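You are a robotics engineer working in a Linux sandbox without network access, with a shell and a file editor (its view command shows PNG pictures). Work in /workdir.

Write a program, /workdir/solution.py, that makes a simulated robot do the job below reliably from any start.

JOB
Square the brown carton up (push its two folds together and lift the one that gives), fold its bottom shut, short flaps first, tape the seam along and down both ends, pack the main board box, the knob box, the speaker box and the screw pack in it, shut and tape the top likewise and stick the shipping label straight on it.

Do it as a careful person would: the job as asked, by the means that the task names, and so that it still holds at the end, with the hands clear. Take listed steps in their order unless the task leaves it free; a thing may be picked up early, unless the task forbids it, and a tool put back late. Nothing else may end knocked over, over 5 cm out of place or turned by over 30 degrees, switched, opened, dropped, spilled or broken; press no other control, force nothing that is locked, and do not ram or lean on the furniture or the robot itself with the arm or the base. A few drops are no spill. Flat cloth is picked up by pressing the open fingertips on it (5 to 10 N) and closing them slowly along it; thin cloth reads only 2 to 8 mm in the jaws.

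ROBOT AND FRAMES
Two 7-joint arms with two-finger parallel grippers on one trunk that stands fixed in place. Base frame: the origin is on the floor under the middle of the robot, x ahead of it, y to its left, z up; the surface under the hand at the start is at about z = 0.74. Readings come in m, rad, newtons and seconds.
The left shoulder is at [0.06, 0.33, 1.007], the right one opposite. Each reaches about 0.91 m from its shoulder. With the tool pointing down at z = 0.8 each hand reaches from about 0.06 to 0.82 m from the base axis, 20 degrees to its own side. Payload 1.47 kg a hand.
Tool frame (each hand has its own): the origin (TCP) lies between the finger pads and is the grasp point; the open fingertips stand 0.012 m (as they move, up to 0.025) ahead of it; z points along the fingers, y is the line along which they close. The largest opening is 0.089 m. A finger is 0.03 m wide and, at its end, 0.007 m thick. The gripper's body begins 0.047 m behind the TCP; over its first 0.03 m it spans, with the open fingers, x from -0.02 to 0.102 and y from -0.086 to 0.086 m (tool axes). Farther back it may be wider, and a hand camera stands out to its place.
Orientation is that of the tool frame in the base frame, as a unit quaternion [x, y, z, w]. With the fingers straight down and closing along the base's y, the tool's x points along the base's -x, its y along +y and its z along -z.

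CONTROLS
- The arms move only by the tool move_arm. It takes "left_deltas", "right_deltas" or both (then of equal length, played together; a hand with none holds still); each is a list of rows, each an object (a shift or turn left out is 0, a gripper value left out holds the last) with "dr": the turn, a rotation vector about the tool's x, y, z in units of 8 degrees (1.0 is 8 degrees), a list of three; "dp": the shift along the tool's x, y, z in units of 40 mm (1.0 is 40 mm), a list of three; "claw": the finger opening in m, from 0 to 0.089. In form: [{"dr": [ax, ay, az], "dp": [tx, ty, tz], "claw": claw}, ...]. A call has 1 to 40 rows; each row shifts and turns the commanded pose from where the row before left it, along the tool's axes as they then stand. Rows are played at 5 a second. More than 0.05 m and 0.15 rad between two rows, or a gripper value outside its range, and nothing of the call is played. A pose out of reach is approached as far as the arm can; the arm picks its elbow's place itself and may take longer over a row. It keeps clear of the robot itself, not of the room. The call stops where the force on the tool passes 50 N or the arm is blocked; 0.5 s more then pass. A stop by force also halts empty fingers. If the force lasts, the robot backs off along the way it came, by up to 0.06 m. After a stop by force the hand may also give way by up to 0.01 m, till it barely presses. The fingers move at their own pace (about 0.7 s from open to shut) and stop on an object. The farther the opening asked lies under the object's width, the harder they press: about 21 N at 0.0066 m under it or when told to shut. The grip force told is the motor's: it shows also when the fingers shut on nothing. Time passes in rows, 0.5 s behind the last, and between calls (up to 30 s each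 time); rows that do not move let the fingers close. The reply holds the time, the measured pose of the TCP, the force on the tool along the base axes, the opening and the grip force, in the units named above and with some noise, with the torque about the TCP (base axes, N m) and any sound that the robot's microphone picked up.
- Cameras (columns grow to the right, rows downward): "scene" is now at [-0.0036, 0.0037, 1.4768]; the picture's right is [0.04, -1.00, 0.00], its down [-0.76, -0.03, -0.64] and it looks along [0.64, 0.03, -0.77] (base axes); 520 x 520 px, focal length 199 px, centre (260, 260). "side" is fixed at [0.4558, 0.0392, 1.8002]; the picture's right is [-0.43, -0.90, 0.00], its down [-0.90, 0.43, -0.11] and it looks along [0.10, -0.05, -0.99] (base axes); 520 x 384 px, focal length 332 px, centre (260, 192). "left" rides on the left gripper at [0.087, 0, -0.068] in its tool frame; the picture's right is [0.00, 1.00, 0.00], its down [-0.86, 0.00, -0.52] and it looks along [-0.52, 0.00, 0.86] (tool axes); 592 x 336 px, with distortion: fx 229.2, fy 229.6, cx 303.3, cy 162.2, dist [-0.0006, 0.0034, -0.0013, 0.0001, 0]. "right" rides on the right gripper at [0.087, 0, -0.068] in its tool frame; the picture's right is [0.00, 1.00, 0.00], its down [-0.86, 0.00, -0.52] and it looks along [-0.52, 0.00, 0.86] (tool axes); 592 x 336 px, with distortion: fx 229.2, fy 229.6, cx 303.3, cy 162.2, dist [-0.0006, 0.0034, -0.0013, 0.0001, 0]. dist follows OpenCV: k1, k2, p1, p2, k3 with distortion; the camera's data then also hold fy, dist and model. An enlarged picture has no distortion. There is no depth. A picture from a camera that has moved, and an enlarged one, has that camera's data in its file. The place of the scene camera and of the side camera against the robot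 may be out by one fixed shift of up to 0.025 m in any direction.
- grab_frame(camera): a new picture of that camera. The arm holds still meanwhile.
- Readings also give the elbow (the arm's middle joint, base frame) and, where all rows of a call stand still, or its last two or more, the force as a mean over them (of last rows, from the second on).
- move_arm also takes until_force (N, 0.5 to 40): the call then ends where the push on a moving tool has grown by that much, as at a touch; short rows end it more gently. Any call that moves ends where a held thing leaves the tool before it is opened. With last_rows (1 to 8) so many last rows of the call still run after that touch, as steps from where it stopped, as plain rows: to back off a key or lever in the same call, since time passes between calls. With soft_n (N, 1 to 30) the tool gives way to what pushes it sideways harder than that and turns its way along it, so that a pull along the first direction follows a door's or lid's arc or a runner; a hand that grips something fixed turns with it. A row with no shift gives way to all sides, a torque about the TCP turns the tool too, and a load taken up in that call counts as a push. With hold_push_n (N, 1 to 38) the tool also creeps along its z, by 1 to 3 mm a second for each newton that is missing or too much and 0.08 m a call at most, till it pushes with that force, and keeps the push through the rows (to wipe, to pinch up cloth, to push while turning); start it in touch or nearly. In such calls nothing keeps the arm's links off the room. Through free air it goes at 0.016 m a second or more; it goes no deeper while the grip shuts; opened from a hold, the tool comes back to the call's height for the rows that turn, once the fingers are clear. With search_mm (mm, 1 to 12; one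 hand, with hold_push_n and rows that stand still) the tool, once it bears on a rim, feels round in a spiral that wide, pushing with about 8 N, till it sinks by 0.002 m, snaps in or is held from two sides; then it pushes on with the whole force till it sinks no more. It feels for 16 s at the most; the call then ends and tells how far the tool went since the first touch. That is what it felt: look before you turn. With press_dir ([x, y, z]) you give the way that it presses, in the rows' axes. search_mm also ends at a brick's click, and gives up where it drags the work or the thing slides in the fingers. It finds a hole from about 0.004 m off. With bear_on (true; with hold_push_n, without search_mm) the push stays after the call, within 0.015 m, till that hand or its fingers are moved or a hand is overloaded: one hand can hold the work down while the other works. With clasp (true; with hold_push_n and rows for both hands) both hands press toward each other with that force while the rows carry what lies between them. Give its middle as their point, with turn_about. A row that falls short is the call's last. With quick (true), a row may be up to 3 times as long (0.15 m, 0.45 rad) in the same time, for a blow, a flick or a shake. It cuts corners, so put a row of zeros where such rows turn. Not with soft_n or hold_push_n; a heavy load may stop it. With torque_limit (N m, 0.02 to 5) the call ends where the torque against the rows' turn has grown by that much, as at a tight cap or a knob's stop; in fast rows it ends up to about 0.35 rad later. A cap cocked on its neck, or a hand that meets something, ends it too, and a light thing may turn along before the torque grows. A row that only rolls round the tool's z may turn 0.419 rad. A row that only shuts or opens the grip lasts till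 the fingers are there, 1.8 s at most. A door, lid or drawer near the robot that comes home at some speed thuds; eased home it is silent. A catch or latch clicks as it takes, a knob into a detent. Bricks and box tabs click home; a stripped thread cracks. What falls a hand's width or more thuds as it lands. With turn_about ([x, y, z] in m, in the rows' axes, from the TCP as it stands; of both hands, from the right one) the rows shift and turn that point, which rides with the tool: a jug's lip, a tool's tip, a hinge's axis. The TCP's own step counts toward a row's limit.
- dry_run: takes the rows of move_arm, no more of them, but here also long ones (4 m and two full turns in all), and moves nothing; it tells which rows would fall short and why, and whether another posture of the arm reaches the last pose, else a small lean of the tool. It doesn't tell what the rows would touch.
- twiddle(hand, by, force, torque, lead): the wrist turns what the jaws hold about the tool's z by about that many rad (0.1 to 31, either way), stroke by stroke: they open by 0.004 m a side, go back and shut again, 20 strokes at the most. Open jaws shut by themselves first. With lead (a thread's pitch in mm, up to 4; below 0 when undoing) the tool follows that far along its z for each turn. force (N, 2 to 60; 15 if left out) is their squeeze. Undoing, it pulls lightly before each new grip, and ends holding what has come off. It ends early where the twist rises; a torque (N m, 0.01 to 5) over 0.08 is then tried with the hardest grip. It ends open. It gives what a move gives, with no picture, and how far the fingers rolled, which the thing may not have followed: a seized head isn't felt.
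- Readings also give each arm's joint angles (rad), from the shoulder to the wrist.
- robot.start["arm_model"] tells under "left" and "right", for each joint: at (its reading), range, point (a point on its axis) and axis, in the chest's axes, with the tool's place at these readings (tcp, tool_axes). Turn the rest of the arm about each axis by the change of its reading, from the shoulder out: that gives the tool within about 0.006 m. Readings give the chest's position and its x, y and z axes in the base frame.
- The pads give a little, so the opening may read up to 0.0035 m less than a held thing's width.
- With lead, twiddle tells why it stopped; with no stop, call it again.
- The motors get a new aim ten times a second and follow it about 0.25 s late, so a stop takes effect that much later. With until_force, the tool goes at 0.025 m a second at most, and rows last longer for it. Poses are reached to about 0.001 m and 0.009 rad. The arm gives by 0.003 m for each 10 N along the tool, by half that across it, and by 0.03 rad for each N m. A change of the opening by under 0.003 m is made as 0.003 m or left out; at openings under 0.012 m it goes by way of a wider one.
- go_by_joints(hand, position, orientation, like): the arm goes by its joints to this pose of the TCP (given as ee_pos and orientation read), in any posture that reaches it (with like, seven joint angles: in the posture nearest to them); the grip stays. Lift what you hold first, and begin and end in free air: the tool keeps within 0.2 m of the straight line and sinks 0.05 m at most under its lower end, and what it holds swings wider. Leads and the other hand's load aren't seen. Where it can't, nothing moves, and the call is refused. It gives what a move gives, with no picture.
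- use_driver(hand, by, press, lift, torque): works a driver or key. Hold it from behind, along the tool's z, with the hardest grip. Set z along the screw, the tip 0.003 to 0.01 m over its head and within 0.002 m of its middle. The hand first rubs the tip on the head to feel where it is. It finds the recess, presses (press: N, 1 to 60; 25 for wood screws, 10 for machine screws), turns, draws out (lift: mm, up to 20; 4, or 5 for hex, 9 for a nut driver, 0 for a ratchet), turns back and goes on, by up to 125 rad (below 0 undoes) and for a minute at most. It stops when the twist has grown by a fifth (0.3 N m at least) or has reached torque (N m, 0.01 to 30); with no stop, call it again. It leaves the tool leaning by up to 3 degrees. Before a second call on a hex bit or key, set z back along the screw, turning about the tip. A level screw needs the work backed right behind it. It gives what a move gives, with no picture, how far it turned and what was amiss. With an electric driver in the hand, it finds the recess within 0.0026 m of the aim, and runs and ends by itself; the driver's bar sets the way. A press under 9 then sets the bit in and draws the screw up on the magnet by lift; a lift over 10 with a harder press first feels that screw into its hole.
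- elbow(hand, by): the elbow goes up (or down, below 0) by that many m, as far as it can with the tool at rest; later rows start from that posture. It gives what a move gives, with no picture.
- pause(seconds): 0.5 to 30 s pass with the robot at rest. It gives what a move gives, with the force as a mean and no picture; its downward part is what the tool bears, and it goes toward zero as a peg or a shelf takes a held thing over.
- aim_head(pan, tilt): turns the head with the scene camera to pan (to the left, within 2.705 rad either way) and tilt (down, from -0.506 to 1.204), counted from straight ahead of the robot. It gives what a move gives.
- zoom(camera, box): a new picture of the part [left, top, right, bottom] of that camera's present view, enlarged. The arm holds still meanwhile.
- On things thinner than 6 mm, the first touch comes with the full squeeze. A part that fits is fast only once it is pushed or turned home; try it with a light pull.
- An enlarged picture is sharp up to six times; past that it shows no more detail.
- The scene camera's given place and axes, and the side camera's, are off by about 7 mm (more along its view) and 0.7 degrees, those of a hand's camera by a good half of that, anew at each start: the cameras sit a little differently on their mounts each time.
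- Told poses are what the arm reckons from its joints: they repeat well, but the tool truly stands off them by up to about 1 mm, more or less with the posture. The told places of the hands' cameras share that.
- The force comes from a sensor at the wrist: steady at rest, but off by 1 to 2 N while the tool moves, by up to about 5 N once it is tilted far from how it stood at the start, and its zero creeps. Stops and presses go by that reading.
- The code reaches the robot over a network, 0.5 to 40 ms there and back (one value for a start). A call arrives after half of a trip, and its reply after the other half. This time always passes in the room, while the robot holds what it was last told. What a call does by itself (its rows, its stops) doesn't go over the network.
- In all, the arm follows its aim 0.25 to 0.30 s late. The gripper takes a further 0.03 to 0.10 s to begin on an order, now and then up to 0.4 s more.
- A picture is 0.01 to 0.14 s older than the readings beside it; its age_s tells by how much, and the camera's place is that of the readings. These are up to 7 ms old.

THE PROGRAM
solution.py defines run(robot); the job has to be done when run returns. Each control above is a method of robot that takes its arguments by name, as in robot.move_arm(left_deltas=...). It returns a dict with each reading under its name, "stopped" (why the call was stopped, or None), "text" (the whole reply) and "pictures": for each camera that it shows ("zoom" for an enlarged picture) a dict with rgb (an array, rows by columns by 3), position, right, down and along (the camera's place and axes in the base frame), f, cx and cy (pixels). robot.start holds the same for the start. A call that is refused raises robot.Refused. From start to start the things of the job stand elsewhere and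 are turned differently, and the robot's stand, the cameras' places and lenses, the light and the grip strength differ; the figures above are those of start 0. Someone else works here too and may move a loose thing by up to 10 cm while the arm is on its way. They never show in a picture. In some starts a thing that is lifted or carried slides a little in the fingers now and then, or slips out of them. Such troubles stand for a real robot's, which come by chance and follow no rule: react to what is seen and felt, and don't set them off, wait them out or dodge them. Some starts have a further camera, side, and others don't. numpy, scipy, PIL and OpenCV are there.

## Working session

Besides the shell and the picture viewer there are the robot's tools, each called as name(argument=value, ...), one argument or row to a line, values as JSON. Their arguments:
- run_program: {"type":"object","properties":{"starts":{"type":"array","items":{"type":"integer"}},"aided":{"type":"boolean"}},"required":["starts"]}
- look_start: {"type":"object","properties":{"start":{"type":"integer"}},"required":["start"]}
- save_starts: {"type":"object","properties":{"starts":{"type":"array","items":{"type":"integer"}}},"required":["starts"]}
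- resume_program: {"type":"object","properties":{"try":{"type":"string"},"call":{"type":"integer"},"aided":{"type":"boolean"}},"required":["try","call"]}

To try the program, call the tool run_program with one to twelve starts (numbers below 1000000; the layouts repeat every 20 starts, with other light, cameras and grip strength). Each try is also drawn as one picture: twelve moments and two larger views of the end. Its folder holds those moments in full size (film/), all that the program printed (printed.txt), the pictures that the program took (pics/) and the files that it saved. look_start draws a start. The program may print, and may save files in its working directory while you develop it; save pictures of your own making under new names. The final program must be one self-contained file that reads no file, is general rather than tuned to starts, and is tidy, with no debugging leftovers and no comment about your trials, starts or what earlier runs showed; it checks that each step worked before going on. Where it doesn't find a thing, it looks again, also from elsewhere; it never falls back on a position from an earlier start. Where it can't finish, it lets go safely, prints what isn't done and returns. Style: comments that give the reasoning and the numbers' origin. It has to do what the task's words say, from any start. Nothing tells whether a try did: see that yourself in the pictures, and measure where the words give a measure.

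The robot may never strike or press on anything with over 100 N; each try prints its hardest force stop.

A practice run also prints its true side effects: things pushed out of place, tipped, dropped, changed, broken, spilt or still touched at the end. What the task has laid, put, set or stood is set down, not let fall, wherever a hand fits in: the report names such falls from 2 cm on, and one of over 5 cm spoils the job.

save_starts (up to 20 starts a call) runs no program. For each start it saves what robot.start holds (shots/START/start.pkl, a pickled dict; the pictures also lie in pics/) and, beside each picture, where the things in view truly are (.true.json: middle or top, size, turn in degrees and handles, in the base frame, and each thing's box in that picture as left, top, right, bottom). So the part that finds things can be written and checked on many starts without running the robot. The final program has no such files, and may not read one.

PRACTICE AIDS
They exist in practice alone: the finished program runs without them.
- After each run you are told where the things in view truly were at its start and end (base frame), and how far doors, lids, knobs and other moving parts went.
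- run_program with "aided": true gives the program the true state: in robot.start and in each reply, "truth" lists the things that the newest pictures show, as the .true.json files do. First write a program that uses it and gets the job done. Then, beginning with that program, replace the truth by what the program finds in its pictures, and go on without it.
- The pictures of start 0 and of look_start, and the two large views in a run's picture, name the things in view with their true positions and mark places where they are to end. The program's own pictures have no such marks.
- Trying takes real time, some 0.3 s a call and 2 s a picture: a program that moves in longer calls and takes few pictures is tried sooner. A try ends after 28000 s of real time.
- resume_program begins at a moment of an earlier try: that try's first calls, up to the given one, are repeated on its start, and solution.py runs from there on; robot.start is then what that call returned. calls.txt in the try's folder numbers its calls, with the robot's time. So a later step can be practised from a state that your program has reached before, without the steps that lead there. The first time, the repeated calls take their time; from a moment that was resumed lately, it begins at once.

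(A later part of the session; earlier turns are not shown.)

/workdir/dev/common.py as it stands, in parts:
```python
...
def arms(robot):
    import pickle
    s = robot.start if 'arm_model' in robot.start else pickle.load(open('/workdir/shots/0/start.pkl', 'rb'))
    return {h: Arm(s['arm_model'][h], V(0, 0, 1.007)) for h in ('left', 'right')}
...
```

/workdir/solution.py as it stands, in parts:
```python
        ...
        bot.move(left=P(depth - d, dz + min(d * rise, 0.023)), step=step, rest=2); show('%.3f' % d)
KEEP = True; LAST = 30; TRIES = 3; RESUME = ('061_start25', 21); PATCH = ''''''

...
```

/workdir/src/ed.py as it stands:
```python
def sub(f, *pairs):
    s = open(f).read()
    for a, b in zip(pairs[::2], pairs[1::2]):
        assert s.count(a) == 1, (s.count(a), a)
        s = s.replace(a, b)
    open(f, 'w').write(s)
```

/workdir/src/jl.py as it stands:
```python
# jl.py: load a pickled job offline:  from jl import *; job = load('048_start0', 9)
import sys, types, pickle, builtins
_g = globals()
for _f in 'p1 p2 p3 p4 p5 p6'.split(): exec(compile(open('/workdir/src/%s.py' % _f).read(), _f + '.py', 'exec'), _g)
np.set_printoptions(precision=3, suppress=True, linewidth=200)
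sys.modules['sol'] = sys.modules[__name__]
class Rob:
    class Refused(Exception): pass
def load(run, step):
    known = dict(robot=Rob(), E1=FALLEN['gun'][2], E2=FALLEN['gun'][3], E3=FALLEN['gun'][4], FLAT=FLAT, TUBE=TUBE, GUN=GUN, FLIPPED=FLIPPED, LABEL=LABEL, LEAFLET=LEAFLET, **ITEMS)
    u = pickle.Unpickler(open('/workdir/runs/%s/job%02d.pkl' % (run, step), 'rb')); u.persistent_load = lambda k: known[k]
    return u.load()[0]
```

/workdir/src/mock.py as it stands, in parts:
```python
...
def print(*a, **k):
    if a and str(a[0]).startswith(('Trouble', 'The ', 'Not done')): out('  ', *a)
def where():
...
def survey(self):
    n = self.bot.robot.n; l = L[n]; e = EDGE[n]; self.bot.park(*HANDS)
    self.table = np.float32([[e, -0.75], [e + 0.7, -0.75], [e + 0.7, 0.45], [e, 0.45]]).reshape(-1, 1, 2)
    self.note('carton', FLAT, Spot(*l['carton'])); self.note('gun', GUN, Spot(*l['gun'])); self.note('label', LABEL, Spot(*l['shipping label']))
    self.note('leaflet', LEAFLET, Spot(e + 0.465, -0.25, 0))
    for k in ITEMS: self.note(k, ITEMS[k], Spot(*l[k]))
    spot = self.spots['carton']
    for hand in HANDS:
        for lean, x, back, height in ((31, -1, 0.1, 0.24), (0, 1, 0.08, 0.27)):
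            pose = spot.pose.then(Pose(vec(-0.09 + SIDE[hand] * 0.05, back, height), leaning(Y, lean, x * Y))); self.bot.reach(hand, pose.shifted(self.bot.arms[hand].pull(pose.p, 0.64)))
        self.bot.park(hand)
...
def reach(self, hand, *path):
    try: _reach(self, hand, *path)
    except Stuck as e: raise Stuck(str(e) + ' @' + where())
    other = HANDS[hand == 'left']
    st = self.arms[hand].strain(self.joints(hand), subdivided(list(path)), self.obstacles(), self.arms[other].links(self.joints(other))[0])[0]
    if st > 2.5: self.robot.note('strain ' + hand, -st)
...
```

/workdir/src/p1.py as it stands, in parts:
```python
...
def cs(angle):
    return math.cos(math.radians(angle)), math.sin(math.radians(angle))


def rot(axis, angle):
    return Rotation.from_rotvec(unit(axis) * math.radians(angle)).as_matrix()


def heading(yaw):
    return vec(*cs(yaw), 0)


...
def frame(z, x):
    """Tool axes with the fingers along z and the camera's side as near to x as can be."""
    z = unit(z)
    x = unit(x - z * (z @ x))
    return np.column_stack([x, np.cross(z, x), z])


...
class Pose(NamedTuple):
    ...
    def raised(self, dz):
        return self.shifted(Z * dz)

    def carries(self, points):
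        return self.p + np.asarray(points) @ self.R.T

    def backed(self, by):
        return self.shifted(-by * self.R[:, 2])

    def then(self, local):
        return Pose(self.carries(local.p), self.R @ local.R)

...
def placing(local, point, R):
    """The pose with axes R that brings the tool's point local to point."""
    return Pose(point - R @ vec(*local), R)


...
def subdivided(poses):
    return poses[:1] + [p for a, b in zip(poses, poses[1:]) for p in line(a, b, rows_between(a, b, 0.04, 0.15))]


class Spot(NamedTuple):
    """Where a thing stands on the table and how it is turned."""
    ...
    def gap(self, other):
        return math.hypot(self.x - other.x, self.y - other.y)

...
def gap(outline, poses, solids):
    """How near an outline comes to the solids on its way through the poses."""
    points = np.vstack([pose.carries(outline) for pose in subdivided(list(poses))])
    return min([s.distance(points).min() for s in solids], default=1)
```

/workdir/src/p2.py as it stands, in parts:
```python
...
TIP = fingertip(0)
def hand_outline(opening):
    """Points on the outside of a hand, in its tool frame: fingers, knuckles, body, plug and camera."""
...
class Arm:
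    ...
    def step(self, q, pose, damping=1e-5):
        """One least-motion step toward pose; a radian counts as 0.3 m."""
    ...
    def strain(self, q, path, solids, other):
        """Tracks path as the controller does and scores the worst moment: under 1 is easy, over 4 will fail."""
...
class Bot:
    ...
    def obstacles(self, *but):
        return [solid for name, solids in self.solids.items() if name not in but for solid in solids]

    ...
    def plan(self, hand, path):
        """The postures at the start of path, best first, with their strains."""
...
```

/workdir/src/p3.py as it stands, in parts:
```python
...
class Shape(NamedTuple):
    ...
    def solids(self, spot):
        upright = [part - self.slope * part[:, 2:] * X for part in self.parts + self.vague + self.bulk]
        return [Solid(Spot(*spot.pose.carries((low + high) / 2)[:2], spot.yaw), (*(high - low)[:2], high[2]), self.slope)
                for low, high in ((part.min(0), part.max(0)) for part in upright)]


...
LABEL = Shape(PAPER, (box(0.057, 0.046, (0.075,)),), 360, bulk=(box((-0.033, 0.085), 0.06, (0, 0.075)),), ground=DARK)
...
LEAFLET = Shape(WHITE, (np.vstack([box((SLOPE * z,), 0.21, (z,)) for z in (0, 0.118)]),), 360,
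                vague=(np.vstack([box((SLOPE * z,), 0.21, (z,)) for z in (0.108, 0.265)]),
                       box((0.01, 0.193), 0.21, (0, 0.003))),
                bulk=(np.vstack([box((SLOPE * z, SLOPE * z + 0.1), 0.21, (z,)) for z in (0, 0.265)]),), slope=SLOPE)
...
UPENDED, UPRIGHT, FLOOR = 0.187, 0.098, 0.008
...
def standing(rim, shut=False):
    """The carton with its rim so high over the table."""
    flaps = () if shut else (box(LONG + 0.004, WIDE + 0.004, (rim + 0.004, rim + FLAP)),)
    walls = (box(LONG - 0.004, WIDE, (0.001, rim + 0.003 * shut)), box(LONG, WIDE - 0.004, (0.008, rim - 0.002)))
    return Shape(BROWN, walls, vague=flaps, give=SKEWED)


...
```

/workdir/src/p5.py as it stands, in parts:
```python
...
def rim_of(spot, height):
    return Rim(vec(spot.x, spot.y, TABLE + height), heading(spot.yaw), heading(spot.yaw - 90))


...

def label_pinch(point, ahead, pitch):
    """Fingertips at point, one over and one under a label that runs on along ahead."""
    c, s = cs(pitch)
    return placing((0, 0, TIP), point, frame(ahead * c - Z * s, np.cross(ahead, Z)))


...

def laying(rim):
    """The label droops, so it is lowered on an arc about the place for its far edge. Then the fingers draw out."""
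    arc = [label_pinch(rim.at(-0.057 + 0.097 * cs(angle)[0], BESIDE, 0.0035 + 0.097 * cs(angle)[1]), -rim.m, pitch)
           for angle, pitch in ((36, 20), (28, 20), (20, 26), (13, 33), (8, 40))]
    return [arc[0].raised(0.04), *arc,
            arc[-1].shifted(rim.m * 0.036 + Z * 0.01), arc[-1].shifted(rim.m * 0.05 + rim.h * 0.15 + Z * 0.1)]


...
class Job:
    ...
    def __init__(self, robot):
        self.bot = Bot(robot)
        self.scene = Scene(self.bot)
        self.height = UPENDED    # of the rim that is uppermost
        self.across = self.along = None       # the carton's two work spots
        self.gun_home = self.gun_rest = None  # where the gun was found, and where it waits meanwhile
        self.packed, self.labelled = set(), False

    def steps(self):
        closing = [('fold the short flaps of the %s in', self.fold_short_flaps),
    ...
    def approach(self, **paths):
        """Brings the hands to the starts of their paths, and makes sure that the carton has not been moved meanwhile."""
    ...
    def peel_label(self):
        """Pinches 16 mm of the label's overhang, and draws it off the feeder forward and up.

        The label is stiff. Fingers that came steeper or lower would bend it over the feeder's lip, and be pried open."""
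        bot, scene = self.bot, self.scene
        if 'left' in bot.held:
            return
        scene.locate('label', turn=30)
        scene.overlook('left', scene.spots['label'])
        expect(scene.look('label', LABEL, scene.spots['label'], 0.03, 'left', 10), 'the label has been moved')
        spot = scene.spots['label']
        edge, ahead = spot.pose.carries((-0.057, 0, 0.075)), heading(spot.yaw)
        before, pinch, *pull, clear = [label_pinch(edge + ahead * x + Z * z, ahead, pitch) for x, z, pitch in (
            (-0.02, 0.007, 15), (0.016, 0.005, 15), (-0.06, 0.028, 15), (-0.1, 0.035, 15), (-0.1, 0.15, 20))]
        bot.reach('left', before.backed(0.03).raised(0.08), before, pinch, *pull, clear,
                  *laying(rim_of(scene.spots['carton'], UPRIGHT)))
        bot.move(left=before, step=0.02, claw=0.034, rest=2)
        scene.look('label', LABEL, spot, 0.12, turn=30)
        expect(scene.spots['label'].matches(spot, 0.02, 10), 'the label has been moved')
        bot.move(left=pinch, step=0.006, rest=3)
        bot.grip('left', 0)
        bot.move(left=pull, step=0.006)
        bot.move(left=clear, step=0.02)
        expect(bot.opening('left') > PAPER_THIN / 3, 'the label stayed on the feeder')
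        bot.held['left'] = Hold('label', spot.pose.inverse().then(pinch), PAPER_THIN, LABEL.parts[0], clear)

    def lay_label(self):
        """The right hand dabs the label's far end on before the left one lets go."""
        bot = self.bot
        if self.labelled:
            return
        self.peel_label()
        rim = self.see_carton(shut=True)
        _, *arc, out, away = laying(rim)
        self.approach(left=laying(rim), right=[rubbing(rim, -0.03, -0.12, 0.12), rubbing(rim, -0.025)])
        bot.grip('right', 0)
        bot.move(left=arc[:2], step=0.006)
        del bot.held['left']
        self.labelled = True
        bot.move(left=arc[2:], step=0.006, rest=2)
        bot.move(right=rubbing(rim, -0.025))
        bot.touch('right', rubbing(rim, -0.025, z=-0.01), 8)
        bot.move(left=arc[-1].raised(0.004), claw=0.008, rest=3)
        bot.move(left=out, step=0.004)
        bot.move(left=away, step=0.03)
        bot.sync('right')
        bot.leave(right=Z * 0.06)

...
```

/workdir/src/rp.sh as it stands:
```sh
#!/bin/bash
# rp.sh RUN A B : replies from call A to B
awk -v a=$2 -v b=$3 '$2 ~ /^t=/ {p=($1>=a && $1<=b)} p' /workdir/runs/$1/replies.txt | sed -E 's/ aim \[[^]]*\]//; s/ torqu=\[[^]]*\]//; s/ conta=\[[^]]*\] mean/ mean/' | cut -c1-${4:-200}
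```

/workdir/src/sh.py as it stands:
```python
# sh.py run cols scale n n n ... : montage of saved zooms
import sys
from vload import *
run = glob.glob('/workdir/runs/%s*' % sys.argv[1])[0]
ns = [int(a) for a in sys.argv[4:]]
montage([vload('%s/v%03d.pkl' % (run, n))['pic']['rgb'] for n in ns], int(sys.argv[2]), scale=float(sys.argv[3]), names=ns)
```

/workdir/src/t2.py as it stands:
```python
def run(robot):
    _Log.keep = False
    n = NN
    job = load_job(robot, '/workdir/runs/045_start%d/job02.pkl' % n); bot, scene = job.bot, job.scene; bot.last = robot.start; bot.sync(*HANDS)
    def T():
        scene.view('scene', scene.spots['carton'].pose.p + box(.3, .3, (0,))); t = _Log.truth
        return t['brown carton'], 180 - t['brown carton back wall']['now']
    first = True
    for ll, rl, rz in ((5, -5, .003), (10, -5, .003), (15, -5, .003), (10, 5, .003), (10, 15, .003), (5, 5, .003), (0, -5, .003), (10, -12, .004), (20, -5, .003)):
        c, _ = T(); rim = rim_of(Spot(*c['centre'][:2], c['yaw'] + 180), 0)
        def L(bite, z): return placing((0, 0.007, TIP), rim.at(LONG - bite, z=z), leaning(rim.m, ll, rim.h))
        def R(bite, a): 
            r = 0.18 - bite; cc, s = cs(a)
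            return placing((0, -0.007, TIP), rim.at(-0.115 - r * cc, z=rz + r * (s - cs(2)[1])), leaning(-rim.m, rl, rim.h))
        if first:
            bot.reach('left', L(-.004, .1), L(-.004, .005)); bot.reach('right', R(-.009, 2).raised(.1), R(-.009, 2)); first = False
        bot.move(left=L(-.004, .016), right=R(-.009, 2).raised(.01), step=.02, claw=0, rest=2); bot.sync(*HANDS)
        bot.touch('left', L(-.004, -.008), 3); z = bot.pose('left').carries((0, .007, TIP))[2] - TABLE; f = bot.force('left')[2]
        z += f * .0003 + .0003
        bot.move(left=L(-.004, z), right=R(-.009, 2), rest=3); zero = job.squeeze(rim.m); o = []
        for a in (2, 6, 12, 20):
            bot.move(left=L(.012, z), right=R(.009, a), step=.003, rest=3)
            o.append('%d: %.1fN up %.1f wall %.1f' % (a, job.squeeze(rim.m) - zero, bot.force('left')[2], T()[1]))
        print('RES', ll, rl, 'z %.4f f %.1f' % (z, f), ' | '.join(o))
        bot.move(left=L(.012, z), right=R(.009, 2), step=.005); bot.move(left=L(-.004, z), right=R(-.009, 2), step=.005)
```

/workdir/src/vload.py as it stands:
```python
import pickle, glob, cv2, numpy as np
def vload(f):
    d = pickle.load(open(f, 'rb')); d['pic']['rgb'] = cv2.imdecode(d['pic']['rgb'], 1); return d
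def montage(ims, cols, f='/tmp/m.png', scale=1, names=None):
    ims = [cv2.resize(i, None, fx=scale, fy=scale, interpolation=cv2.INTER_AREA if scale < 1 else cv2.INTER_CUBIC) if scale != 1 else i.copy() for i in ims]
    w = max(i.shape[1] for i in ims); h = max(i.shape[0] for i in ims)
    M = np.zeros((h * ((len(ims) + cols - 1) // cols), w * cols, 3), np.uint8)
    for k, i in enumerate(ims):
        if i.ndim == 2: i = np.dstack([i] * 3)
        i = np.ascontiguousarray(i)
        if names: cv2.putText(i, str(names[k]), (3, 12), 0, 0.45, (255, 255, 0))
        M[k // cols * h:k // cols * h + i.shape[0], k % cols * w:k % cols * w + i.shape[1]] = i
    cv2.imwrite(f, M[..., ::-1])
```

View /workdir/runs/064_start25/film.png

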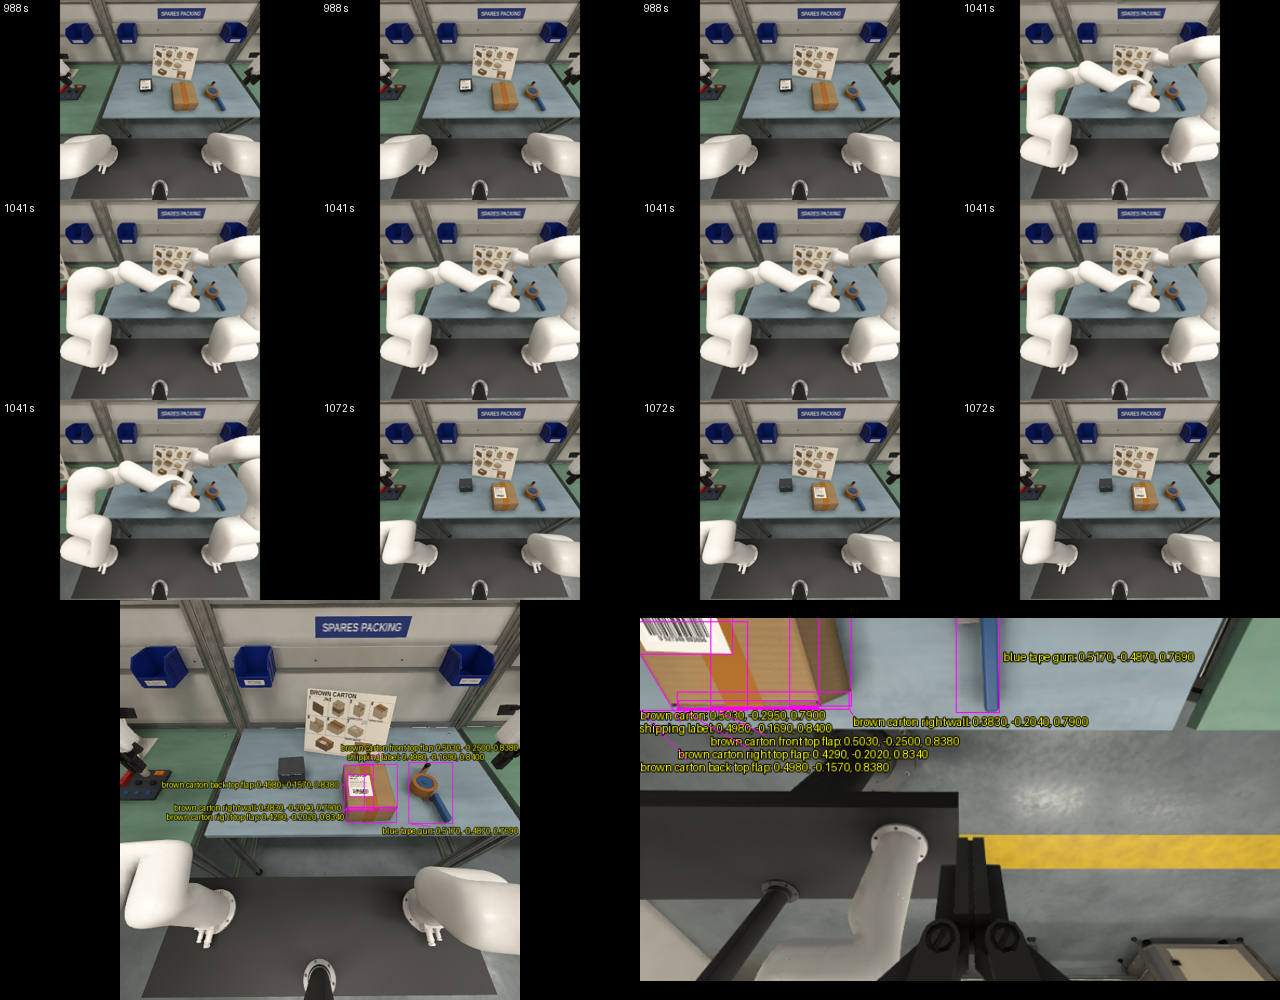

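```bash
cd /workdir/src; sed -n 878p p5.py; sed -n 885p p5.py; cat > /tmp/t4.py <<'EOF'
import sys; sys.path.insert(0,'/workdir/src')
from jl import *
L = pickle.load(open('/workdir/src/layouts.pkl','rb'))
job = load('061_start25', 21); bot, scene = job.bot, job.scene
edges = {0:.43, 1:.43, 2:.38, 3:.26, 4:.42, 5:.32, 6:.38, 7:.43, 8:.32, 9:.32, 10:.32, 11:.33, 12:.32, 13:.2, 14:.43, 15:.22, 16:.31, 17:.37, 18:.37, 19:.32}
arm = bot.arms['left']; print(arm.low, arm.high)
for i in (3, 9, 13, 15):
    sp = Spot(*L[i]['shipping label'])
    feeder = sp.pose.carries(LABEL.corners); x = max(0.5, edges[i] + 0.11)
    along = Spot(x, max(min([-0.165, *feeder[feeder[:, 0] < x + 0.12, 1] - 0.275]), -0.2), 180)
    bot.solids = {'leaflet': LEAFLET.solids(Spot(*L[i]['leaflet'])), 'carton': standing(UPRIGHT, True).solids(along), 'label': LABEL.solids(sp)}
    edge, ahead = sp.pose.carries((-0.057, 0, 0.075)), sp.pose.R[:, 0]
    print(i, np.round(sp, 3))
    for name, tail in (('now', ((-0.06, 0.028, 15), (-0.1, 0.035, 15), (-0.1, 0.15, 20))), ('short', ((-0.06, 0.028, 15), (-0.08, 0.05, 20), (-0.06, 0.15, 25)))):
      for sw in (0, 15, -15):
        P = lambda x, z, p: label_pinch(edge + ahead * x + Z * z, ahead, p).then(Pose(Z * TIP, rot(Y, sw))).then(Pose(-Z * TIP, np.eye(3)))
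        path = [P(-0.02, 0.007, 15).backed(0.03).raised(0.08), P(-0.02, 0.007, 15), P(0.016, 0.005, 15)] + [P(*t) for t in tail]
        lay = [p.then(Pose(Z * TIP, rot(Y, sw))).then(Pose(-Z * TIP, np.eye(3))) for p in laying(rim_of(along, UPRIGHT))]
        q, s = bot.plan('left', path + lay); k = s.argmin(); q = q[k:k+1]
        print('  ', name, sw, 'pinch only %.1f' % bot.plan('left', path)[1].min(), 'all %.1f' % s.min())
        if sw == 0 and name == 'now':
          for a, b in zip([path[0]] + path + lay, path + lay):
            for pose in subdivided([a, b]):
                for _ in range(3): q, e, J = arm.step(q, pose)
            print('       ', q[0].round(2), np.minimum(q - arm.low, arm.high - q).min().round(2), np.sqrt(np.linalg.eigvalsh(J)[0, 0]).round(3))
EOF
OMP_NUM_THREADS=1 python3 /tmp/t4.py
```

```text
        bot.reach('left', before.backed(0.03).raised(0.08), before, pinch, *pull, clear,
        bot.move(left=pull, step=0.006)
[-3.054 -2.025 -3.054 -0.052 -3.054 -1.658 -3.054] [3.054 2.059 3.054 3.159 3.054 3.107 3.054]
3 [  0.615   0.185 -23.   ]
   now 0 pinch only 1.7 all 3.5
        [-0.49  0.44  0.49  2.88 -0.38 -1.36 -1.82] 0.28 0.083
        [-0.39  0.88  0.41  2.65 -0.38 -1.49 -2.01] 0.17 0.113
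        [-0.36  0.89  0.44  2.55 -0.34 -1.4  -1.99] 0.25 0.119
        [-0.43  0.79  0.4   2.8  -0.43 -1.54 -2.01] 0.11 0.1
        [-0.47  0.78  0.34  2.91 -0.51 -1.63 -2.04] 0.03 0.089
        [-0.66 -0.15  0.42  3.05 -0.72 -1.08 -1.36] 0.1 0.055
        [ 0.72  0.98  0.83  1.58  1.16 -1.57 -2.49] 0.08 0.093
        [ 0.74  1.06  0.79  1.58  1.12 -1.58 -2.42] 0.08 0.095
        [ 0.75  1.08  0.78  1.59  1.11 -1.59 -2.39] 0.07 0.096
        [ 0.72  1.07  0.84  1.59  1.18 -1.54 -2.43] 0.11 0.094
        [ 0.68  1.06  0.89  1.57  1.27 -1.49 -2.5 ] 0.17 0.09
        [ 0.64  1.06  0.95  1.52  1.36 -1.43 -2.6 ] 0.23 0.085
        [ 0.67  1.02  0.98  1.6   1.39 -1.49 -2.53] 0.17 0.091
        [ 0.05  0.54  1.39  2.24  1.61 -1.35 -2.46] 0.3 0.084
   now 15 pinch only 0.2 all 1.9
   now -15 pinch only 2.7 all 2.7
   short 0 pinch only 1.1 all 3.1
   short 15 pinch only 0.1 all 1.8
   short -15 pinch only 2.5 all 2.5
9 [  0.644   0.073 -25.   ]
   now 0 pinch only 2.6 all 3.0
        [-0.13  0.51  0.55  2.7  -0.01 -1.3  -1.84] 0.36 0.101
        [-0.05  0.89  0.45  2.47 -0.08 -1.43 -1.94] 0.23 0.128
        [-0.03  0.92  0.45  2.35 -0.07 -1.34 -1.94] 0.32 0.13
        [-0.08  0.8   0.46  2.63 -0.08 -1.5  -1.93] 0.16 0.117
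        [-0.1   0.77  0.46  2.75 -0.1  -1.59 -1.93] 0.07 0.105
        [-0.3  -0.03  0.65  2.93 -0.1  -0.99 -1.52] 0.23 0.057
        [ 0.88  1.04  0.71  1.35  1.22 -1.51 -2.58] 0.14 0.076
        [ 0.89  1.11  0.69  1.35  1.19 -1.51 -2.51] 0.15 0.077
        [ 0.9   1.13  0.68  1.36  1.18 -1.52 -2.48] 0.14 0.078
        [ 0.87  1.11  0.73  1.36  1.25 -1.48 -2.52] 0.18 0.076
        [ 0.84  1.11  0.79  1.33  1.33 -1.43 -2.6 ] 0.22 0.073
        [ 0.8   1.11  0.85  1.27  1.43 -1.39 -2.7 ] 0.27 0.067
        [ 0.82  1.07  0.87  1.36  1.45 -1.45 -2.63] 0.21 0.074
        [ 0.29  0.51  1.17  2.1   1.66 -1.32 -2.5 ] 0.34 0.093
   now 15 pinch only 0.1 all 1.5
   now -15 pinch only 0.2 all 0.6
   short 0 pinch only 1.7 all 2.3
   short 15 pinch only 0.1 all 1.5
   short -15 pinch only 0.2 all 0.6
13 [0.505 0.139 2.   ]
   now 0 pinch only 2.3 all 2.3
        [ 1.16 -0.35 -0.11  2.96 -1.87  1.14  1.04] 0.2 0.094
        [ 1.14  0.15 -0.15  2.83 -2.07  1.21  1.43] 0.33 0.109
        [ 1.08  0.2  -0.21  2.76 -2.18  1.16  1.43] 0.4 0.117
        [ 1.22 -0.01 -0.08  2.92 -1.9   1.23  1.34] 0.24 0.099
        [ 1.32 -0.08  0.02  2.97 -1.7   1.27  1.31] 0.19 0.093
        [ 1.3  -0.76 -0.03  3.02 -1.47  1.17  0.61] 0.14 0.088
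        [ 1.25  0.41 -0.08  1.91 -1.55  1.02  0.68] 1.25 0.124
        [ 1.25  0.49 -0.09  1.91 -1.59  1.02  0.77] 1.25 0.124
        [ 1.26  0.51 -0.08  1.92 -1.59  1.03  0.8 ] 1.24 0.124
        [ 1.22  0.49 -0.06  1.91 -1.51  0.95  0.73] 1.24 0.119
        [ 1.17  0.48 -0.04  1.9  -1.4   0.87  0.62] 1.25 0.113
        [ 1.11  0.47 -0.01  1.89 -1.27  0.79  0.49] 1.27 0.108
        [ 1.15  0.41  0.02  1.95 -1.25  0.85  0.51] 1.21 0.113
        [ 1.07 -0.18 -0.04  2.44 -1.21  0.79  0.33] 0.72 0.112
   now 15 pinch only 3.1 all 3.7
   now -15 pinch only 2.1 all 2.1
   short 0 pinch only 1.7 all 1.7
   short 15 pinch only 2.6 all 2.8
   short -15 pinch only 1.1 all 1.1
15 [ 0.594  0.109 25.   ]
   now 0 pinch only 0.3 all 0.4
        [ 0.36  0.33  0.72  2.28 -1.61  1.49  0.95] 0.88 0.112
        [ 0.4   0.6   0.61  2.22 -1.79  1.54  1.1 ] 0.94 0.131
        [ 0.35  0.61  0.57  2.19 -1.85  1.48  1.08] 0.97 0.134
        [ 0.44  0.54  0.67  2.25 -1.68  1.58  1.09] 0.91 0.124
        [ 0.49  0.53  0.72  2.25 -1.6   1.64  1.1 ] 0.91 0.12
        [ 0.31  0.11  0.86  2.28 -1.36  1.41  0.77] 0.88 0.09
        [ 0.5   0.56  0.82  1.91 -1.81  1.36  0.65] 1.25 0.121
        [ 0.54  0.64  0.78  1.91 -1.87  1.39  0.72] 1.19 0.127
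        [ 0.55  0.66  0.78  1.92 -1.87  1.41  0.74] 1.18 0.128
        [ 0.51  0.66  0.81  1.91 -1.8   1.33  0.69] 1.25 0.126
        [ 0.45  0.66  0.85  1.89 -1.72  1.25  0.62] 1.27 0.124
        [ 0.4   0.67  0.88  1.87 -1.62  1.18  0.53] 1.29 0.121
        [ 0.41  0.62  0.92  1.92 -1.57  1.22  0.56] 1.24 0.118
        [-0.03 -0.36  0.99  2.47 -0.9   0.53  0.15] 0.69 0.072
   now 15 pinch only 0.2 all 0.3
   now -15 pinch only 0.4 all 0.6
   short 0 pinch only 0.3 all 0.4
   short 15 pinch only 0.2 all 0.3
   short -15 pinch only 0.4 all 0.6
```

```bash
cd /workdir/src; cat > /tmp/e2.py <<'EOF'
import sys; sys.path.insert(0, '/workdir/src')
from ed import sub
sub('/workdir/src/p5.py',
'''def label_pinch(point, ahead, pitch):
    """Fingertips at point, one over and one under a label that runs on along ahead."""
    c, s = cs(pitch)
    return placing((0, 0, TIP), point, frame(ahead * c - Z * s, np.cross(ahead, Z)))
''', '''def label_pinch(point, ahead, pitch, swivel):
    """Fingertips at point, one over and one under a label that runs on along ahead. The hand may swivel in its plane."""
    c, s = cs(pitch)
    return placing((0, 0, TIP), point, frame(ahead * c - Z * s, np.cross(ahead, Z)) @ rot(Y, swivel))


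def peeling(spot, swivel):
    """Pinches 16 mm of the label's overhang, less if swivelled, and draws it off the feeder forward and up.
    The label is stiff. Fingers that came steeper or lower would bend it over the feeder's lip, and be pried open."""
    way = [label_pinch(spot.pose.carries((x - 0.057, 0, z + 0.075)), heading(spot.yaw), pitch, swivel) for x, z, pitch in (
        (-0.02, 0.007, 15), (0.016 - 0.008 * abs(cs(swivel)[1]), 0.005, 15), (-0.06, 0.028, 15), (-0.08, 0.05, 20), (-0.06, 0.15, 25))]
    return [way[0].backed(0.03).raised(0.08), *way]
''',
'def laying(rim):', 'def laying(rim, swivel):',
"0.097 * cs(angle)[1]), -rim.m, pitch)", "0.097 * cs(angle)[1]), -rim.m, pitch, swivel)",
'''        """Pinches 16 mm of the label's overhang, and draws it off the feeder forward and up.

        The label is stiff. Fingers that came steeper or lower would bend it over the feeder's lip, and be pried open."""
        bot, scene = self.bot, self.scene
''', '''        def strain(swivel):
            way = peeling(spot, swivel)
            lack = max(0.015 - gap(hand_outline(0.034), way, bot.obstacles('label')), 0)
            return max(bot.plan('left', way + laying(rim, swivel))[1].min(), 1.2) + 200 * lack

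        bot, scene = self.bot, self.scene
''',
'''        spot = scene.spots['label']
        edge, ahead = spot.pose.carries((-0.057, 0, 0.075)), heading(spot.yaw)
        before, pinch, *pull, clear = [label_pinch(edge + ahead * x + Z * z, ahead, pitch) for x, z, pitch in (
            (-0.02, 0.007, 15), (0.016, 0.005, 15), (-0.06, 0.028, 15), (-0.1, 0.035, 15), (-0.1, 0.15, 20))]
        bot.reach('left', before.backed(0.03).raised(0.08), before, pinch, *pull, clear,
                  *laying(rim_of(scene.spots['carton'], UPRIGHT)))
''', '''        spot, rim = scene.spots['label'], rim_of(scene.spots['carton'], UPRIGHT)
        self.swivel = min((0, 15, -15), key=strain)
        print('swivel', self.swivel, [round(strain(s), 1) for s in (0, 15, -15)])
        _, before, pinch, *pull, clear = way = peeling(spot, self.swivel)
        bot.reach('left', *way, *laying(rim, self.swivel))
''',
'''        _, *arc, out, away = laying(rim)
        self.approach(left=laying(rim), right''', '''        _, *arc, out, away = way = laying(rim, self.swivel)
        self.approach(left=way, right''',
"        self.packed, self.labelled = set(), False\n", "        self.packed, self.labelled = set(), False\n        self.swivel = 0    # of the hand that holds the label\n")
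sub('/workdir/src/mock.py', "('Trouble', 'The ', 'Not done')", "('Trouble', 'The ', 'Not done', 'swivel')")
EOF
python3 /tmp/e2.py; OMP_NUM_THREADS=1 timeout 550 python3 mock.py -l 0 1 2 3 4 5 6 7 8 9 10 11 12 13 14 15 16 17 18 19 2>&1 | grep -v "The carton is\|  sim " | tr '\n' ' ' | sed 's/==/\n/g'
```

```text
 layout 0    swivel 0 [1.2, 1.2, 1.2] 
 layout 1    swivel 0 [1.2, 1.2, np.float64(2.6)] 
 layout 2    swivel 0 [1.2, np.float64(1.8), 1.2] 
 layout 3    swivel 15 [np.float64(3.1), np.float64(1.8), np.float64(2.5)] 
 layout 4    swivel 0 [1.2, 1.2, 1.2] 
 layout 5    swivel 0 [1.2, 1.2, 1.2] 
 layout 6    swivel 15 [np.float64(4.1), 1.2, np.float64(7.0)] 
 layout 7    swivel 0 [1.2, 1.2, 1.2] 
 layout 8    swivel 0 [1.2, 1.2, 1.2] 
 layout 9    swivel -15 [np.float64(2.3), np.float64(1.5), 1.2] 
 layout 10    swivel 0 [1.2, np.float64(1.3), 1.2] 
 layout 11    swivel 15 [np.float64(2.5), 1.2, np.float64(4.2)] 
 layout 12    swivel 0 [1.2, np.float64(1.5), 1.2] 
 layout 13    swivel -15 [np.float64(1.7), np.float64(2.8), 1.2] 
 layout 14    swivel 15 [np.float64(2.0), 1.2, np.float64(7.0)] 
 layout 15    swivel 0 [1.2, 1.2, np.float64(1.3)] 
 layout 16    swivel 0 [1.2, np.float64(1.5), 1.2] 
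 layout 17    swivel 15 [np.float64(4.1), 1.2, np.float64(7.0)] 
 layout 18    swivel 15 [np.float64(4.1), 1.2, np.float64(7.0)] 
 layout 19    swivel 0 [1.2, np.float64(1.7), 1.2] 
```

```bash
cd /workdir/runs; grep -v "REFUSED\|held" 061_start15/log.txt | cut -c1-200 | sed -n '/^#2/,$p'; ../src/rp.sh 061_start15 60 80 230 | head -70
```

```text
#2 square the carton up: call 61 t=102 cpu=41
  look 62 carton scene [ 0.338 -0.067 89.447] 0.99 err 2.4 -1.2 -0.6 ([0.336, -0.066, 0.742], -90.0, 0) bbf=0.0 btf=0.0 bw=178.0
  look 63 main board box scene [ 0.427  0.28  89.685] 1.00 err 6.7 1.0 -0.3 
  look 64 knob box scene [ 0.311  0.236 25.393] 1.00 err 4.6 0.6 -0.6 
  look 66 speaker box scene [  0.516   0.259 -45.606] 1.00 err 7.5 0.2 -0.6 
  look 66 speaker box scene [  0.516   0.259 -45.606] 1.00 err 7.5 0.2 -0.6 
  look 68 screw pack scene [  0.448   0.155 -32.645] 1.00 err 7.2 -0.2 -2.6 
  look 68 screw pack scene [  0.448   0.155 -32.645] 1.00 err 7.2 -0.2 -2.6 
  look 69 gun scene [ 0.464 -0.547  3.92 ] 0.97 err -3.5 -2.7 -0.1 
   joints 70 left [-0.5 -0.5  1.2  2.6  0.9  0.9 -0. ] t=119
   joints 71 right [ 1.  -1.1 -1.1  2.8 -1.   1.3  0.7] t=122
sunk left -0.00021360486210726426
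sunk right -0.0013854352989907132
bite 21.066849791658488 21.775304895772496
  look 83 carton scene [ 0.337 -0.211 89.004] 0.98 err 1.2 -2.0 -1.0 ([0.336, -0.209, 0.742], -90.0, 0) bw=86.5 fbf=0.1 ftf=0.0 lbf=0.0 ltf=0.0 lw=93.5 rbf=-0.0 rtf=0.0 rw=93.5
lean 3.8881326376584124
  look 86 carton scene [ 0.337 -0.211 89.016] 0.98 err 1.3 -2.0 -1.0 ([0.336, -0.209, 0.742], -90.0, 0) bbf=0.0 btf=0.0 bw=86.5 lbf=0.0 ltf=0.0 lw=93.5 rbf=-0.0 rtf=0.0 rw=93.5
#3 stand it on its head: call 86 t=172 cpu=51
  look 87 carton scene [ 0.337 -0.211 89.009] 0.99 err 1.3 -2.0 -1.0 ([0.336, -0.209, 0.742], -90.0, 0) bbf=0.0 btf=0.0 bw=86.5 lbf=0.0 ltf=0.0 lw=93.5 rbf=-0.0 rtf=0.0 rw=93.5
   joints 88 left [ 0.7 -0.4  0.3  2.7  1.9  0.2  0.5] t=178
   joints 89 right [-1.4 -0.5  0.5  2.7  0.9  1.6  0. ] t=182
squeeze -0.011 0.5041621451818834
TROUBLE call 100 the hands do not meet the carton run/tip_up/carry/expect
   joints 108 right [-0.1 -0.5 -0.3  2.1 -0.1  1.5 -0.3] t=211
  look 111 carton scene NONE 0.48  ([0.368, -0.045, 0.742], -97.0, 0) bbf=0.0 btf=0.0 bw=161.8 rbf=-0.0
  look 112 carton scene NONE 0.43  ([0.368, -0.045, 0.742], -97.0, 0) bbf=0.0 btf=0.0 bw=161.8 rbf=-0.0
   joints 113 right [ 1.  -1.4 -0.3  2.8 -0.6  1.3  0.6] t=217
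  look 116 carton right NONE 0.54  ([0.368, -0.045, 0.742], -97.0, 0) bbf=0.0 btf=0.0 bw=161.8 fbf=0.6 ftf=0.1 lbf=0.0 ltf=0.0 lw=18.2
  look 121 carton right [ 0.34  -0.138 83.474] 0.62 err -28.3 -93.3 0.5 ([0.368, -0.045, 0.742], -97.0, 0) bbf=0.0 btf=0.0 bw=161.8 fbf=0.6 ftf=0.1 lbf=0.0 ltf=0.0 lw=18.2
   joints 123 left [ 0.1 -0.6  0.5  2.8  1.6  0.7  0.6] t=235
   joints 124 right [-0.8 -0.9  0.   2.9  0.9  1.4  0.3] t=238
  NOT STANDING 125 carton
   joints 127 right [-0.1 -0.5 -0.3  2.1 -0.1  1.5 -0.3] t=244
  look 128 carton scene NONE 0.29  ([0.368, -0.045, 0.742], -97.0, 0) bbf=0.0 btf=0.0 bw=161.8 rbf=-0.0
  look 129 carton scene NONE 0.33  ([0.368, -0.045, 0.742], -97.0, 0) bbf=0.0 btf=0.0 bw=161.8 rbf=-0.0
  look 133 carton right NONE 0.35  ([0.368, -0.045, 0.742], -97.0, 0) bbf=0.0 btf=0.0 bw=161.8 fbf=0.6 ftf=0.1 lbf=0.0 ltf=0.0 lw=18.2
  look 138 carton right [ 0.34  -0.14  83.524] 0.65 err -27.8 -94.8 0.5 ([0.368, -0.045, 0.742], -97.0, 0) bbf=0.0 btf=0.0 bw=161.8 fbf=0.6 ftf=0.1 lbf=0.0 ltf=0.0 lw=18.2
squeeze -0.011 -0.04001478940724135
TROUBLE call 151 the hands do not meet the carton run/tip_up/carry/expect
   joints 159 right [-0.  -0.5 -0.3  2.1 -0.2  1.5 -0.3] t=304
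  look 162 carton scene NONE 0.30  ([0.368, -0.045, 0.742], -97.0, 0) bbf=0.0 btf=0.0 bw=164.3 rbf=-0.0
  look 163 carton scene NONE 0.37  ([0.368, -0.045, 0.742], -97.0, 0) bbf=0.0 btf=0.0 bw=164.3 rbf=-0.0
  look 167 carton right NONE 0.48  ([0.368, -0.045, 0.742], -97.0, 0) bbf=0.0 btf=0.0 bw=164.3 fbf=0.6 ftf=0.0 lbf=0.0 ltf=0.0 lw=15.7
  look 172 carton right [ 0.339 -0.139 83.397] 0.65 err -29.1 -94.3 0.4 ([0.368, -0.045, 0.742], -97.0, 0) bbf=0.0 btf=0.0 bw=164.3 fbf=0.6 ftf=0.0 lbf=0.0 ltf=0.0 lw=15.7
  NOT STANDING 176 carton
   joints 178 right [-0.  -0.5 -0.3  2.1 -0.2  1.5 -0.3] t=337
  look 179 carton scene NONE 0.30  ([0.368, -0.045, 0.742], -97.0, 0) bbf=0.0 btf=0.0 bw=164.3 rbf=-0.0
  look 180 carton scene NONE 0.35  ([0.368, -0.045, 0.742], -97.0, 0) bbf=0.0 btf=0.0 bw=164.3 rbf=-0.0
  look 184 carton right NONE 0.47  ([0.368, -0.045, 0.742], -97.0, 0) bbf=0.0 btf=0.0 bw=164.3 fbf=0.6 ftf=0.0 lbf=0.0 ltf=0.0 lw=15.7
  look 189 carton right [ 0.339 -0.139 83.406] 0.64 err -29.0 -94.1 0.4 ([0.368, -0.045, 0.742], -97.0, 0) bbf=0.0 btf=0.0 bw=164.3 fbf=0.6 ftf=0.0 lbf=0.0 ltf=0.0 lw=15.7
squeeze -0.011 0.14126125192712435
TROUBLE call 202 the hands do not meet the carton run/tip_up/carry/expect
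   joints 210 right [-0.  -0.5 -0.3  2.1 -0.2  1.5 -0.3] t=395
GAVE UP
END call 212 t=396 cpu=84 ([0.368, -0.045, 0.742], -97.0, 0) bbf=0.0 btf=0.0 bw=164.3
70 t=118.6 square_up/push_folds/approach/reach/transit {'hand': 'left'} 
    left ee_po=[0.3396, 0.0681, 0.8649] conta=[-0.5, -0.2, 0.4] gripp=0.0619 joint=[-0.499, -0.508, 1.175, 2.567, 0.89, 0.862, 0.019] g=0.0
71 t=121.8 square_up/push_folds/approach/reach/transit {'hand': 'right'} 
    right ee_po=[0.3356, -0.3769, 0.8677] conta=[-0.1, 0.0, 0.0] gripp=0.0888 joint=[0.953, -0.99, -1.028, 2.761, -0.944, 1.271, 0.641] g=0.1
73 t=123.5 run/square_up/push_folds/move {} 
    left ee_po=[0.3395, 0.0669, 0.8059] mean =[0.02, 0.06, -0.12] gripp=0.0 joint=[-0.764, -0.3, 1.525, 2.606, 0.902, 0.588, -0.003] g=20.3
    right ee_po=[0.3353, -0.3768, 0.8077] mean =[0.23, 0.17, -0.65] gripp=0.0 joint=[1.011, -0.883, -1.258, 2.82, -1.122, 1.065, 0.7] g=18.7
74 t=126.5 square_up/push_folds/touch {'until_force': 4} stopped in row 12 (left hand): the force on the tool changed by as much as was asked; the commanded pose now lies on the row's line, as far along as the tool got
    left ee_po=[0.3396, 0.067, 0.7645] conta=[-0.5, 0.3, 1.0] gripp=0.0 joint=[-1.169, -0.346, 1.97, 2.581, 1.101, 0.52, -0.164] g=19.7
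75 t=129.8 square_up/push_folds/touch {'until_force': 4} stopped in row 13 (right hand): the force on the tool changed by as much as was asked; the commanded pose now lies on the row's line, as far along as the tool got
    right ee_po=[0.3352, -0.3771, 0.7644] conta=[-0.2, 0.3, 1.2] gripp=0.0 joint=[1.147, -0.782, -1.492, 2.82, -1.274, 0.911, 0.777] g=19.0
76 t=131.1 run/square_up/push_folds/move {} 
    left ee_po=[0.3396, 0.0679, 0.7648] mean =[-0.37, -0.04, 0.33] gripp=0.0 joint=[-1.168, -0.344, 1.967, 2.583, 1.1, 0.518, -0.166] g=20.5
    right ee_po=[0.3353, -0.3771, 0.7667] mean =[-0.36, 0.3, -0.1] gripp=0.0 joint=[1.136, -0.785, -1.478, 2.822, -1.267, 0.916, 0.773] g=18.8
77 t=134.2 run/square_up/push_folds/move {} 
    left ee_po=[0.3407, 0.0629, 0.7649] mean =[-1.58, 20.55, 6.52] gripp=0.0 joint=[-1.157, -0.375, 1.967, 2.562, 1.082, 0.539, -0.115] g=20.3
    right ee_po=[0.3374, -0.3678, 0.7669] mean =[-1.12, -21.25, 1.0] gripp=0.0 joint=[1.19, -0.757, -1.471, 2.817, -1.257, 0.915, 0.827] g=18.3
78 t=141.4 run/square_up/push_folds/move {} 
    left ee_po=[0.3419, 0.0552, 0.7647] mean =[0.56, 24.58, 6.56] gripp=0.0 joint=[-1.164, -0.393, 1.986, 2.545, 1.098, 0.545, -0.108] g=20.2
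    right ee_po=[0.3376, -0.3493, 0.8556] mean =[-0.74, -18.62, 7.43] gripp=0.0 joint=[1.038, -0.939, -1.051, 2.78, -0.955, 1.21, 0.74] g=18.4
79 t=149.0 run/square_up/push_folds/move {} 
    left ee_po=[0.339, -0.0357, 0.7627] conta=[-0.8, 4.5, -2.5] gripp=0.0 joint=[-1.56, -0.494, 2.265, 2.515, 2.072, 1.042, -1.021] g=19.1
    right ee_po=[0.3373, -0.2357, 0.8917] conta=[-0.7, -4.5, 2.5] gripp=0.0 joint=[1.028, -1.428, -1.48, 2.813, -0.66, 0.974, 0.419] g=19.2
80 t=159.5 _run_code/<module>/run/square_up/push_folds {'seconds': 10} 
    left ee_po=[0.3389, -0.0357, 0.7631] mean =[-0.86, 4.69, -2.66] gripp=0.0 joint=[-1.56, -0.492, 2.264, 2.515, 2.072, 1.044, -1.021] g=20.5
    right ee_po=[0.3374, -0.2357, 0.8919] mean =[-0.6, -4.47, 3.09] gripp=0.0 joint=[1.028, -1.428, -1.48, 2.813, -0.66, 0.974, 0.419] g=19.1
```

```bash
cd /workdir/runs; ../src/rp.sh 061_start15 84 100 260; ls 061_start15/film 061_start15/v0[89]*.pkl; cd ../src; python3 sh.py 061_start15 3 0.7 87 90 111
```

```text
84 t=169.7 square_up/push_folds/leave/move {} 
    left ee_po=[0.3387, -0.0171, 0.8034] conta=[-1.2, 0.8, -0.3] gripp=0.0 joint=[-1.503, -0.274, 2.164, 2.574, 1.915, 0.902, -0.976] g=20.0
    right ee_po=[0.3352, -0.4136, 0.9222] conta=[-0.2, -0.3, -0.1] gripp=0.0 joint=[0.845, -1.368, -1.264, 2.494, -0.611, 1.443, 0.209] g=18.4
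85 t=171.8 square_up/push_folds/leave/move {} 
    left ee_po=[0.3395, 0.0027, 0.9842] conta=[-1.3, 0.7, 0.1] gripp=0.0 joint=[-1.791, 0.536, 2.485, 2.663, 0.902, 0.463, -0.077] g=20.2
    right ee_po=[0.3347, -0.4129, 1.0023] conta=[-0.2, -0.4, -0.3] gripp=0.0 joint=[0.888, -1.328, -1.075, 2.363, -0.45, 1.569, 0.271] g=18.4
88 t=177.8 tip_up/carry/approach/reach/transit {'hand': 'left'} 
    left ee_po=[0.3384, -0.0147, 0.9573] conta=[-1.8, 2.1, 0.2] gripp=0.0 joint=[0.644, -0.377, 0.325, 2.655, 1.922, 0.223, 0.508] g=20.5
89 t=181.8 tip_up/carry/approach/reach/transit {'hand': 'right'} 
    right ee_po=[0.3322, -0.3941, 0.9567] conta=[-0.4, -0.4, 0.2] gripp=0.0 joint=[-1.34, -0.506, 0.396, 2.665, 0.918, 1.609, 0.031] g=18.6
91 t=183.2 run/tip_up/carry/move {} 
    left ee_po=[0.3384, -0.0204, 0.9471] mean =[-1.9, 2.02, -0.15] gripp=0.0599 joint=[0.621, -0.333, 0.349, 2.632, 1.997, 0.227, 0.436] g=0.0
    right ee_po=[0.3312, -0.389, 0.9482] mean =[0.14, -0.61, 1.41] gripp=0.0599 joint=[-1.328, -0.51, 0.403, 2.69, 0.929, 1.587, 0.024] g=0.0
92 t=185.6 run/tip_up/carry/move {} 
    left ee_po=[0.3376, -0.0458, 0.8364] mean =[-1.95, 1.85, -0.31] gripp=0.0599 joint=[0.421, 0.07, 0.487, 2.524, 2.7, 0.37, -0.429] g=0.2
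    right ee_po=[0.3314, -0.3637, 0.8374] mean =[-0.14, -0.3, 0.27] gripp=0.0599 joint=[-1.258, -0.223, 0.515, 2.833, 1.079, 1.204, -0.195] g=0.1
93 t=187.7 run/tip_up/carry/move {} 
    left ee_po=[0.3373, -0.0574, 0.8368] mean =[-1.95, 2.12, -0.19] gripp=0.0599 joint=[0.436, 0.098, 0.489, 2.489, 2.745, 0.354, -0.469] g=0.1
    right ee_po=[0.3322, -0.3524, 0.8379] mean =[-0.35, -0.48, 0.46] gripp=0.0605 joint=[-1.283, -0.262, 0.576, 2.855, 1.122, 1.218, -0.194] g=0.1
94 t=189.1 run/tip_up/carry/move {} 
    left ee_po=[0.3372, -0.0592, 0.8367] mean =[-1.8, 1.95, -0.1] gripp=0.0599 joint=[0.438, 0.103, 0.489, 2.484, 2.752, 0.351, -0.476] g=0.1
    right ee_po=[0.3322, -0.3507, 0.8378] mean =[-0.16, -1.07, 0.48] gripp=0.0605 joint=[-1.278, -0.267, 0.578, 2.859, 1.127, 1.218, -0.194] g=0.4
95 t=190.4 run/tip_up/carry/move {} 
    left ee_po=[0.3373, -0.0615, 0.8369] mean =[-1.83, 2.3, 0.06] gripp=0.0599 joint=[0.442, 0.108, 0.487, 2.475, 2.759, 0.347, -0.483] g=0.1
    right ee_po=[0.3321, -0.3487, 0.8369] mean =[-0.38, -0.75, 0.3] gripp=0.0605 joint=[-1.272, -0.269, 0.581, 2.864, 1.136, 1.215, -0.195] g=0.0
96 t=191.8 run/tip_up/carry/move {} 
    left ee_po=[0.3371, -0.0635, 0.8367] mean =[-1.87, 2.26, 0.07] gripp=0.0599 joint=[0.445, 0.113, 0.487, 2.47, 2.768, 0.346, -0.49] g=0.0
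    right ee_po=[0.3322, -0.346, 0.8373] mean =[-0.26, -0.87, 0.41] gripp=0.0605 joint=[-1.265, -0.278, 0.583, 2.869, 1.145, 1.216, -0.192] g=0.1
97 t=193.1 run/tip_up/carry/move {} 
    left ee_po=[0.3372, -0.0654, 0.8368] mean =[-1.84, 2.08, -0.02] gripp=0.0599 joint=[0.449, 0.119, 0.487, 2.463, 2.775, 0.342, -0.497] g=0.1
    right ee_po=[0.332, -0.344, 0.8373] mean =[-0.33, -0.97, 0.46] gripp=0.0605 joint=[-1.26, -0.284, 0.585, 2.875, 1.152, 1.218, -0.192] g=0.3
98 t=194.5 run/tip_up/carry/move {} 
    left ee_po=[0.3373, -0.0675, 0.8369] mean =[-1.86, 2.23, -0.01] gripp=0.0599 joint=[0.45, 0.124, 0.487, 2.456, 2.782, 0.339, -0.506] g=0.1
    right ee_po=[0.3321, -0.3421, 0.8373] mean =[-0.38, -0.88, 0.43] gripp=0.0605 joint=[-1.255, -0.29, 0.586, 2.878, 1.157, 1.22, -0.19] g=0.2
99 t=195.8 run/tip_up/carry/move {} 
    left ee_po=[0.3372, -0.0694, 0.8369] mean =[-1.76, 2.13, -0.13] gripp=0.0599 joint=[0.454, 0.129, 0.485, 2.45, 2.791, 0.337, -0.513] g=0.1
    right ee_po=[0.332, -0.3402, 0.8374] mean =[-0.62, -0.94, 0.31] gripp=0.0605 joint=[-1.25, -0.297, 0.588, 2.883, 1.164, 1.22, -0.188] g=0.2
100 t=197.2 run/tip_up/carry/move {} 
    left ee_po=[0.3369, -0.0714, 0.8368] mean =[-1.85, 2.24, 0.06] gripp=0.0599 joint=[0.457, 0.134, 0.485, 2.443, 2.798, 0.333, -0.52] g=0.1
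    right ee_po=[0.332, -0.3384, 0.8379] mean =[-0.53, -0.91, 0.16] gripp=0.0605 joint=[-1.244, -0.302, 0.59, 2.887, 1.171, 1.222, -0.187] g=0.1
061_start15/v083.pkl
061_start15/v086.pkl
061_start15/v087.pkl
061_start15/v090.pkl

061_start15/film:
00_0s.png
01_17s.png
02_41s.png
03_78s.png
04_102s.png
05_122s.png
06_160s.png
07_188s.png
08_235s.png
09_278s.png
10_349s.png
11_396s.png
```

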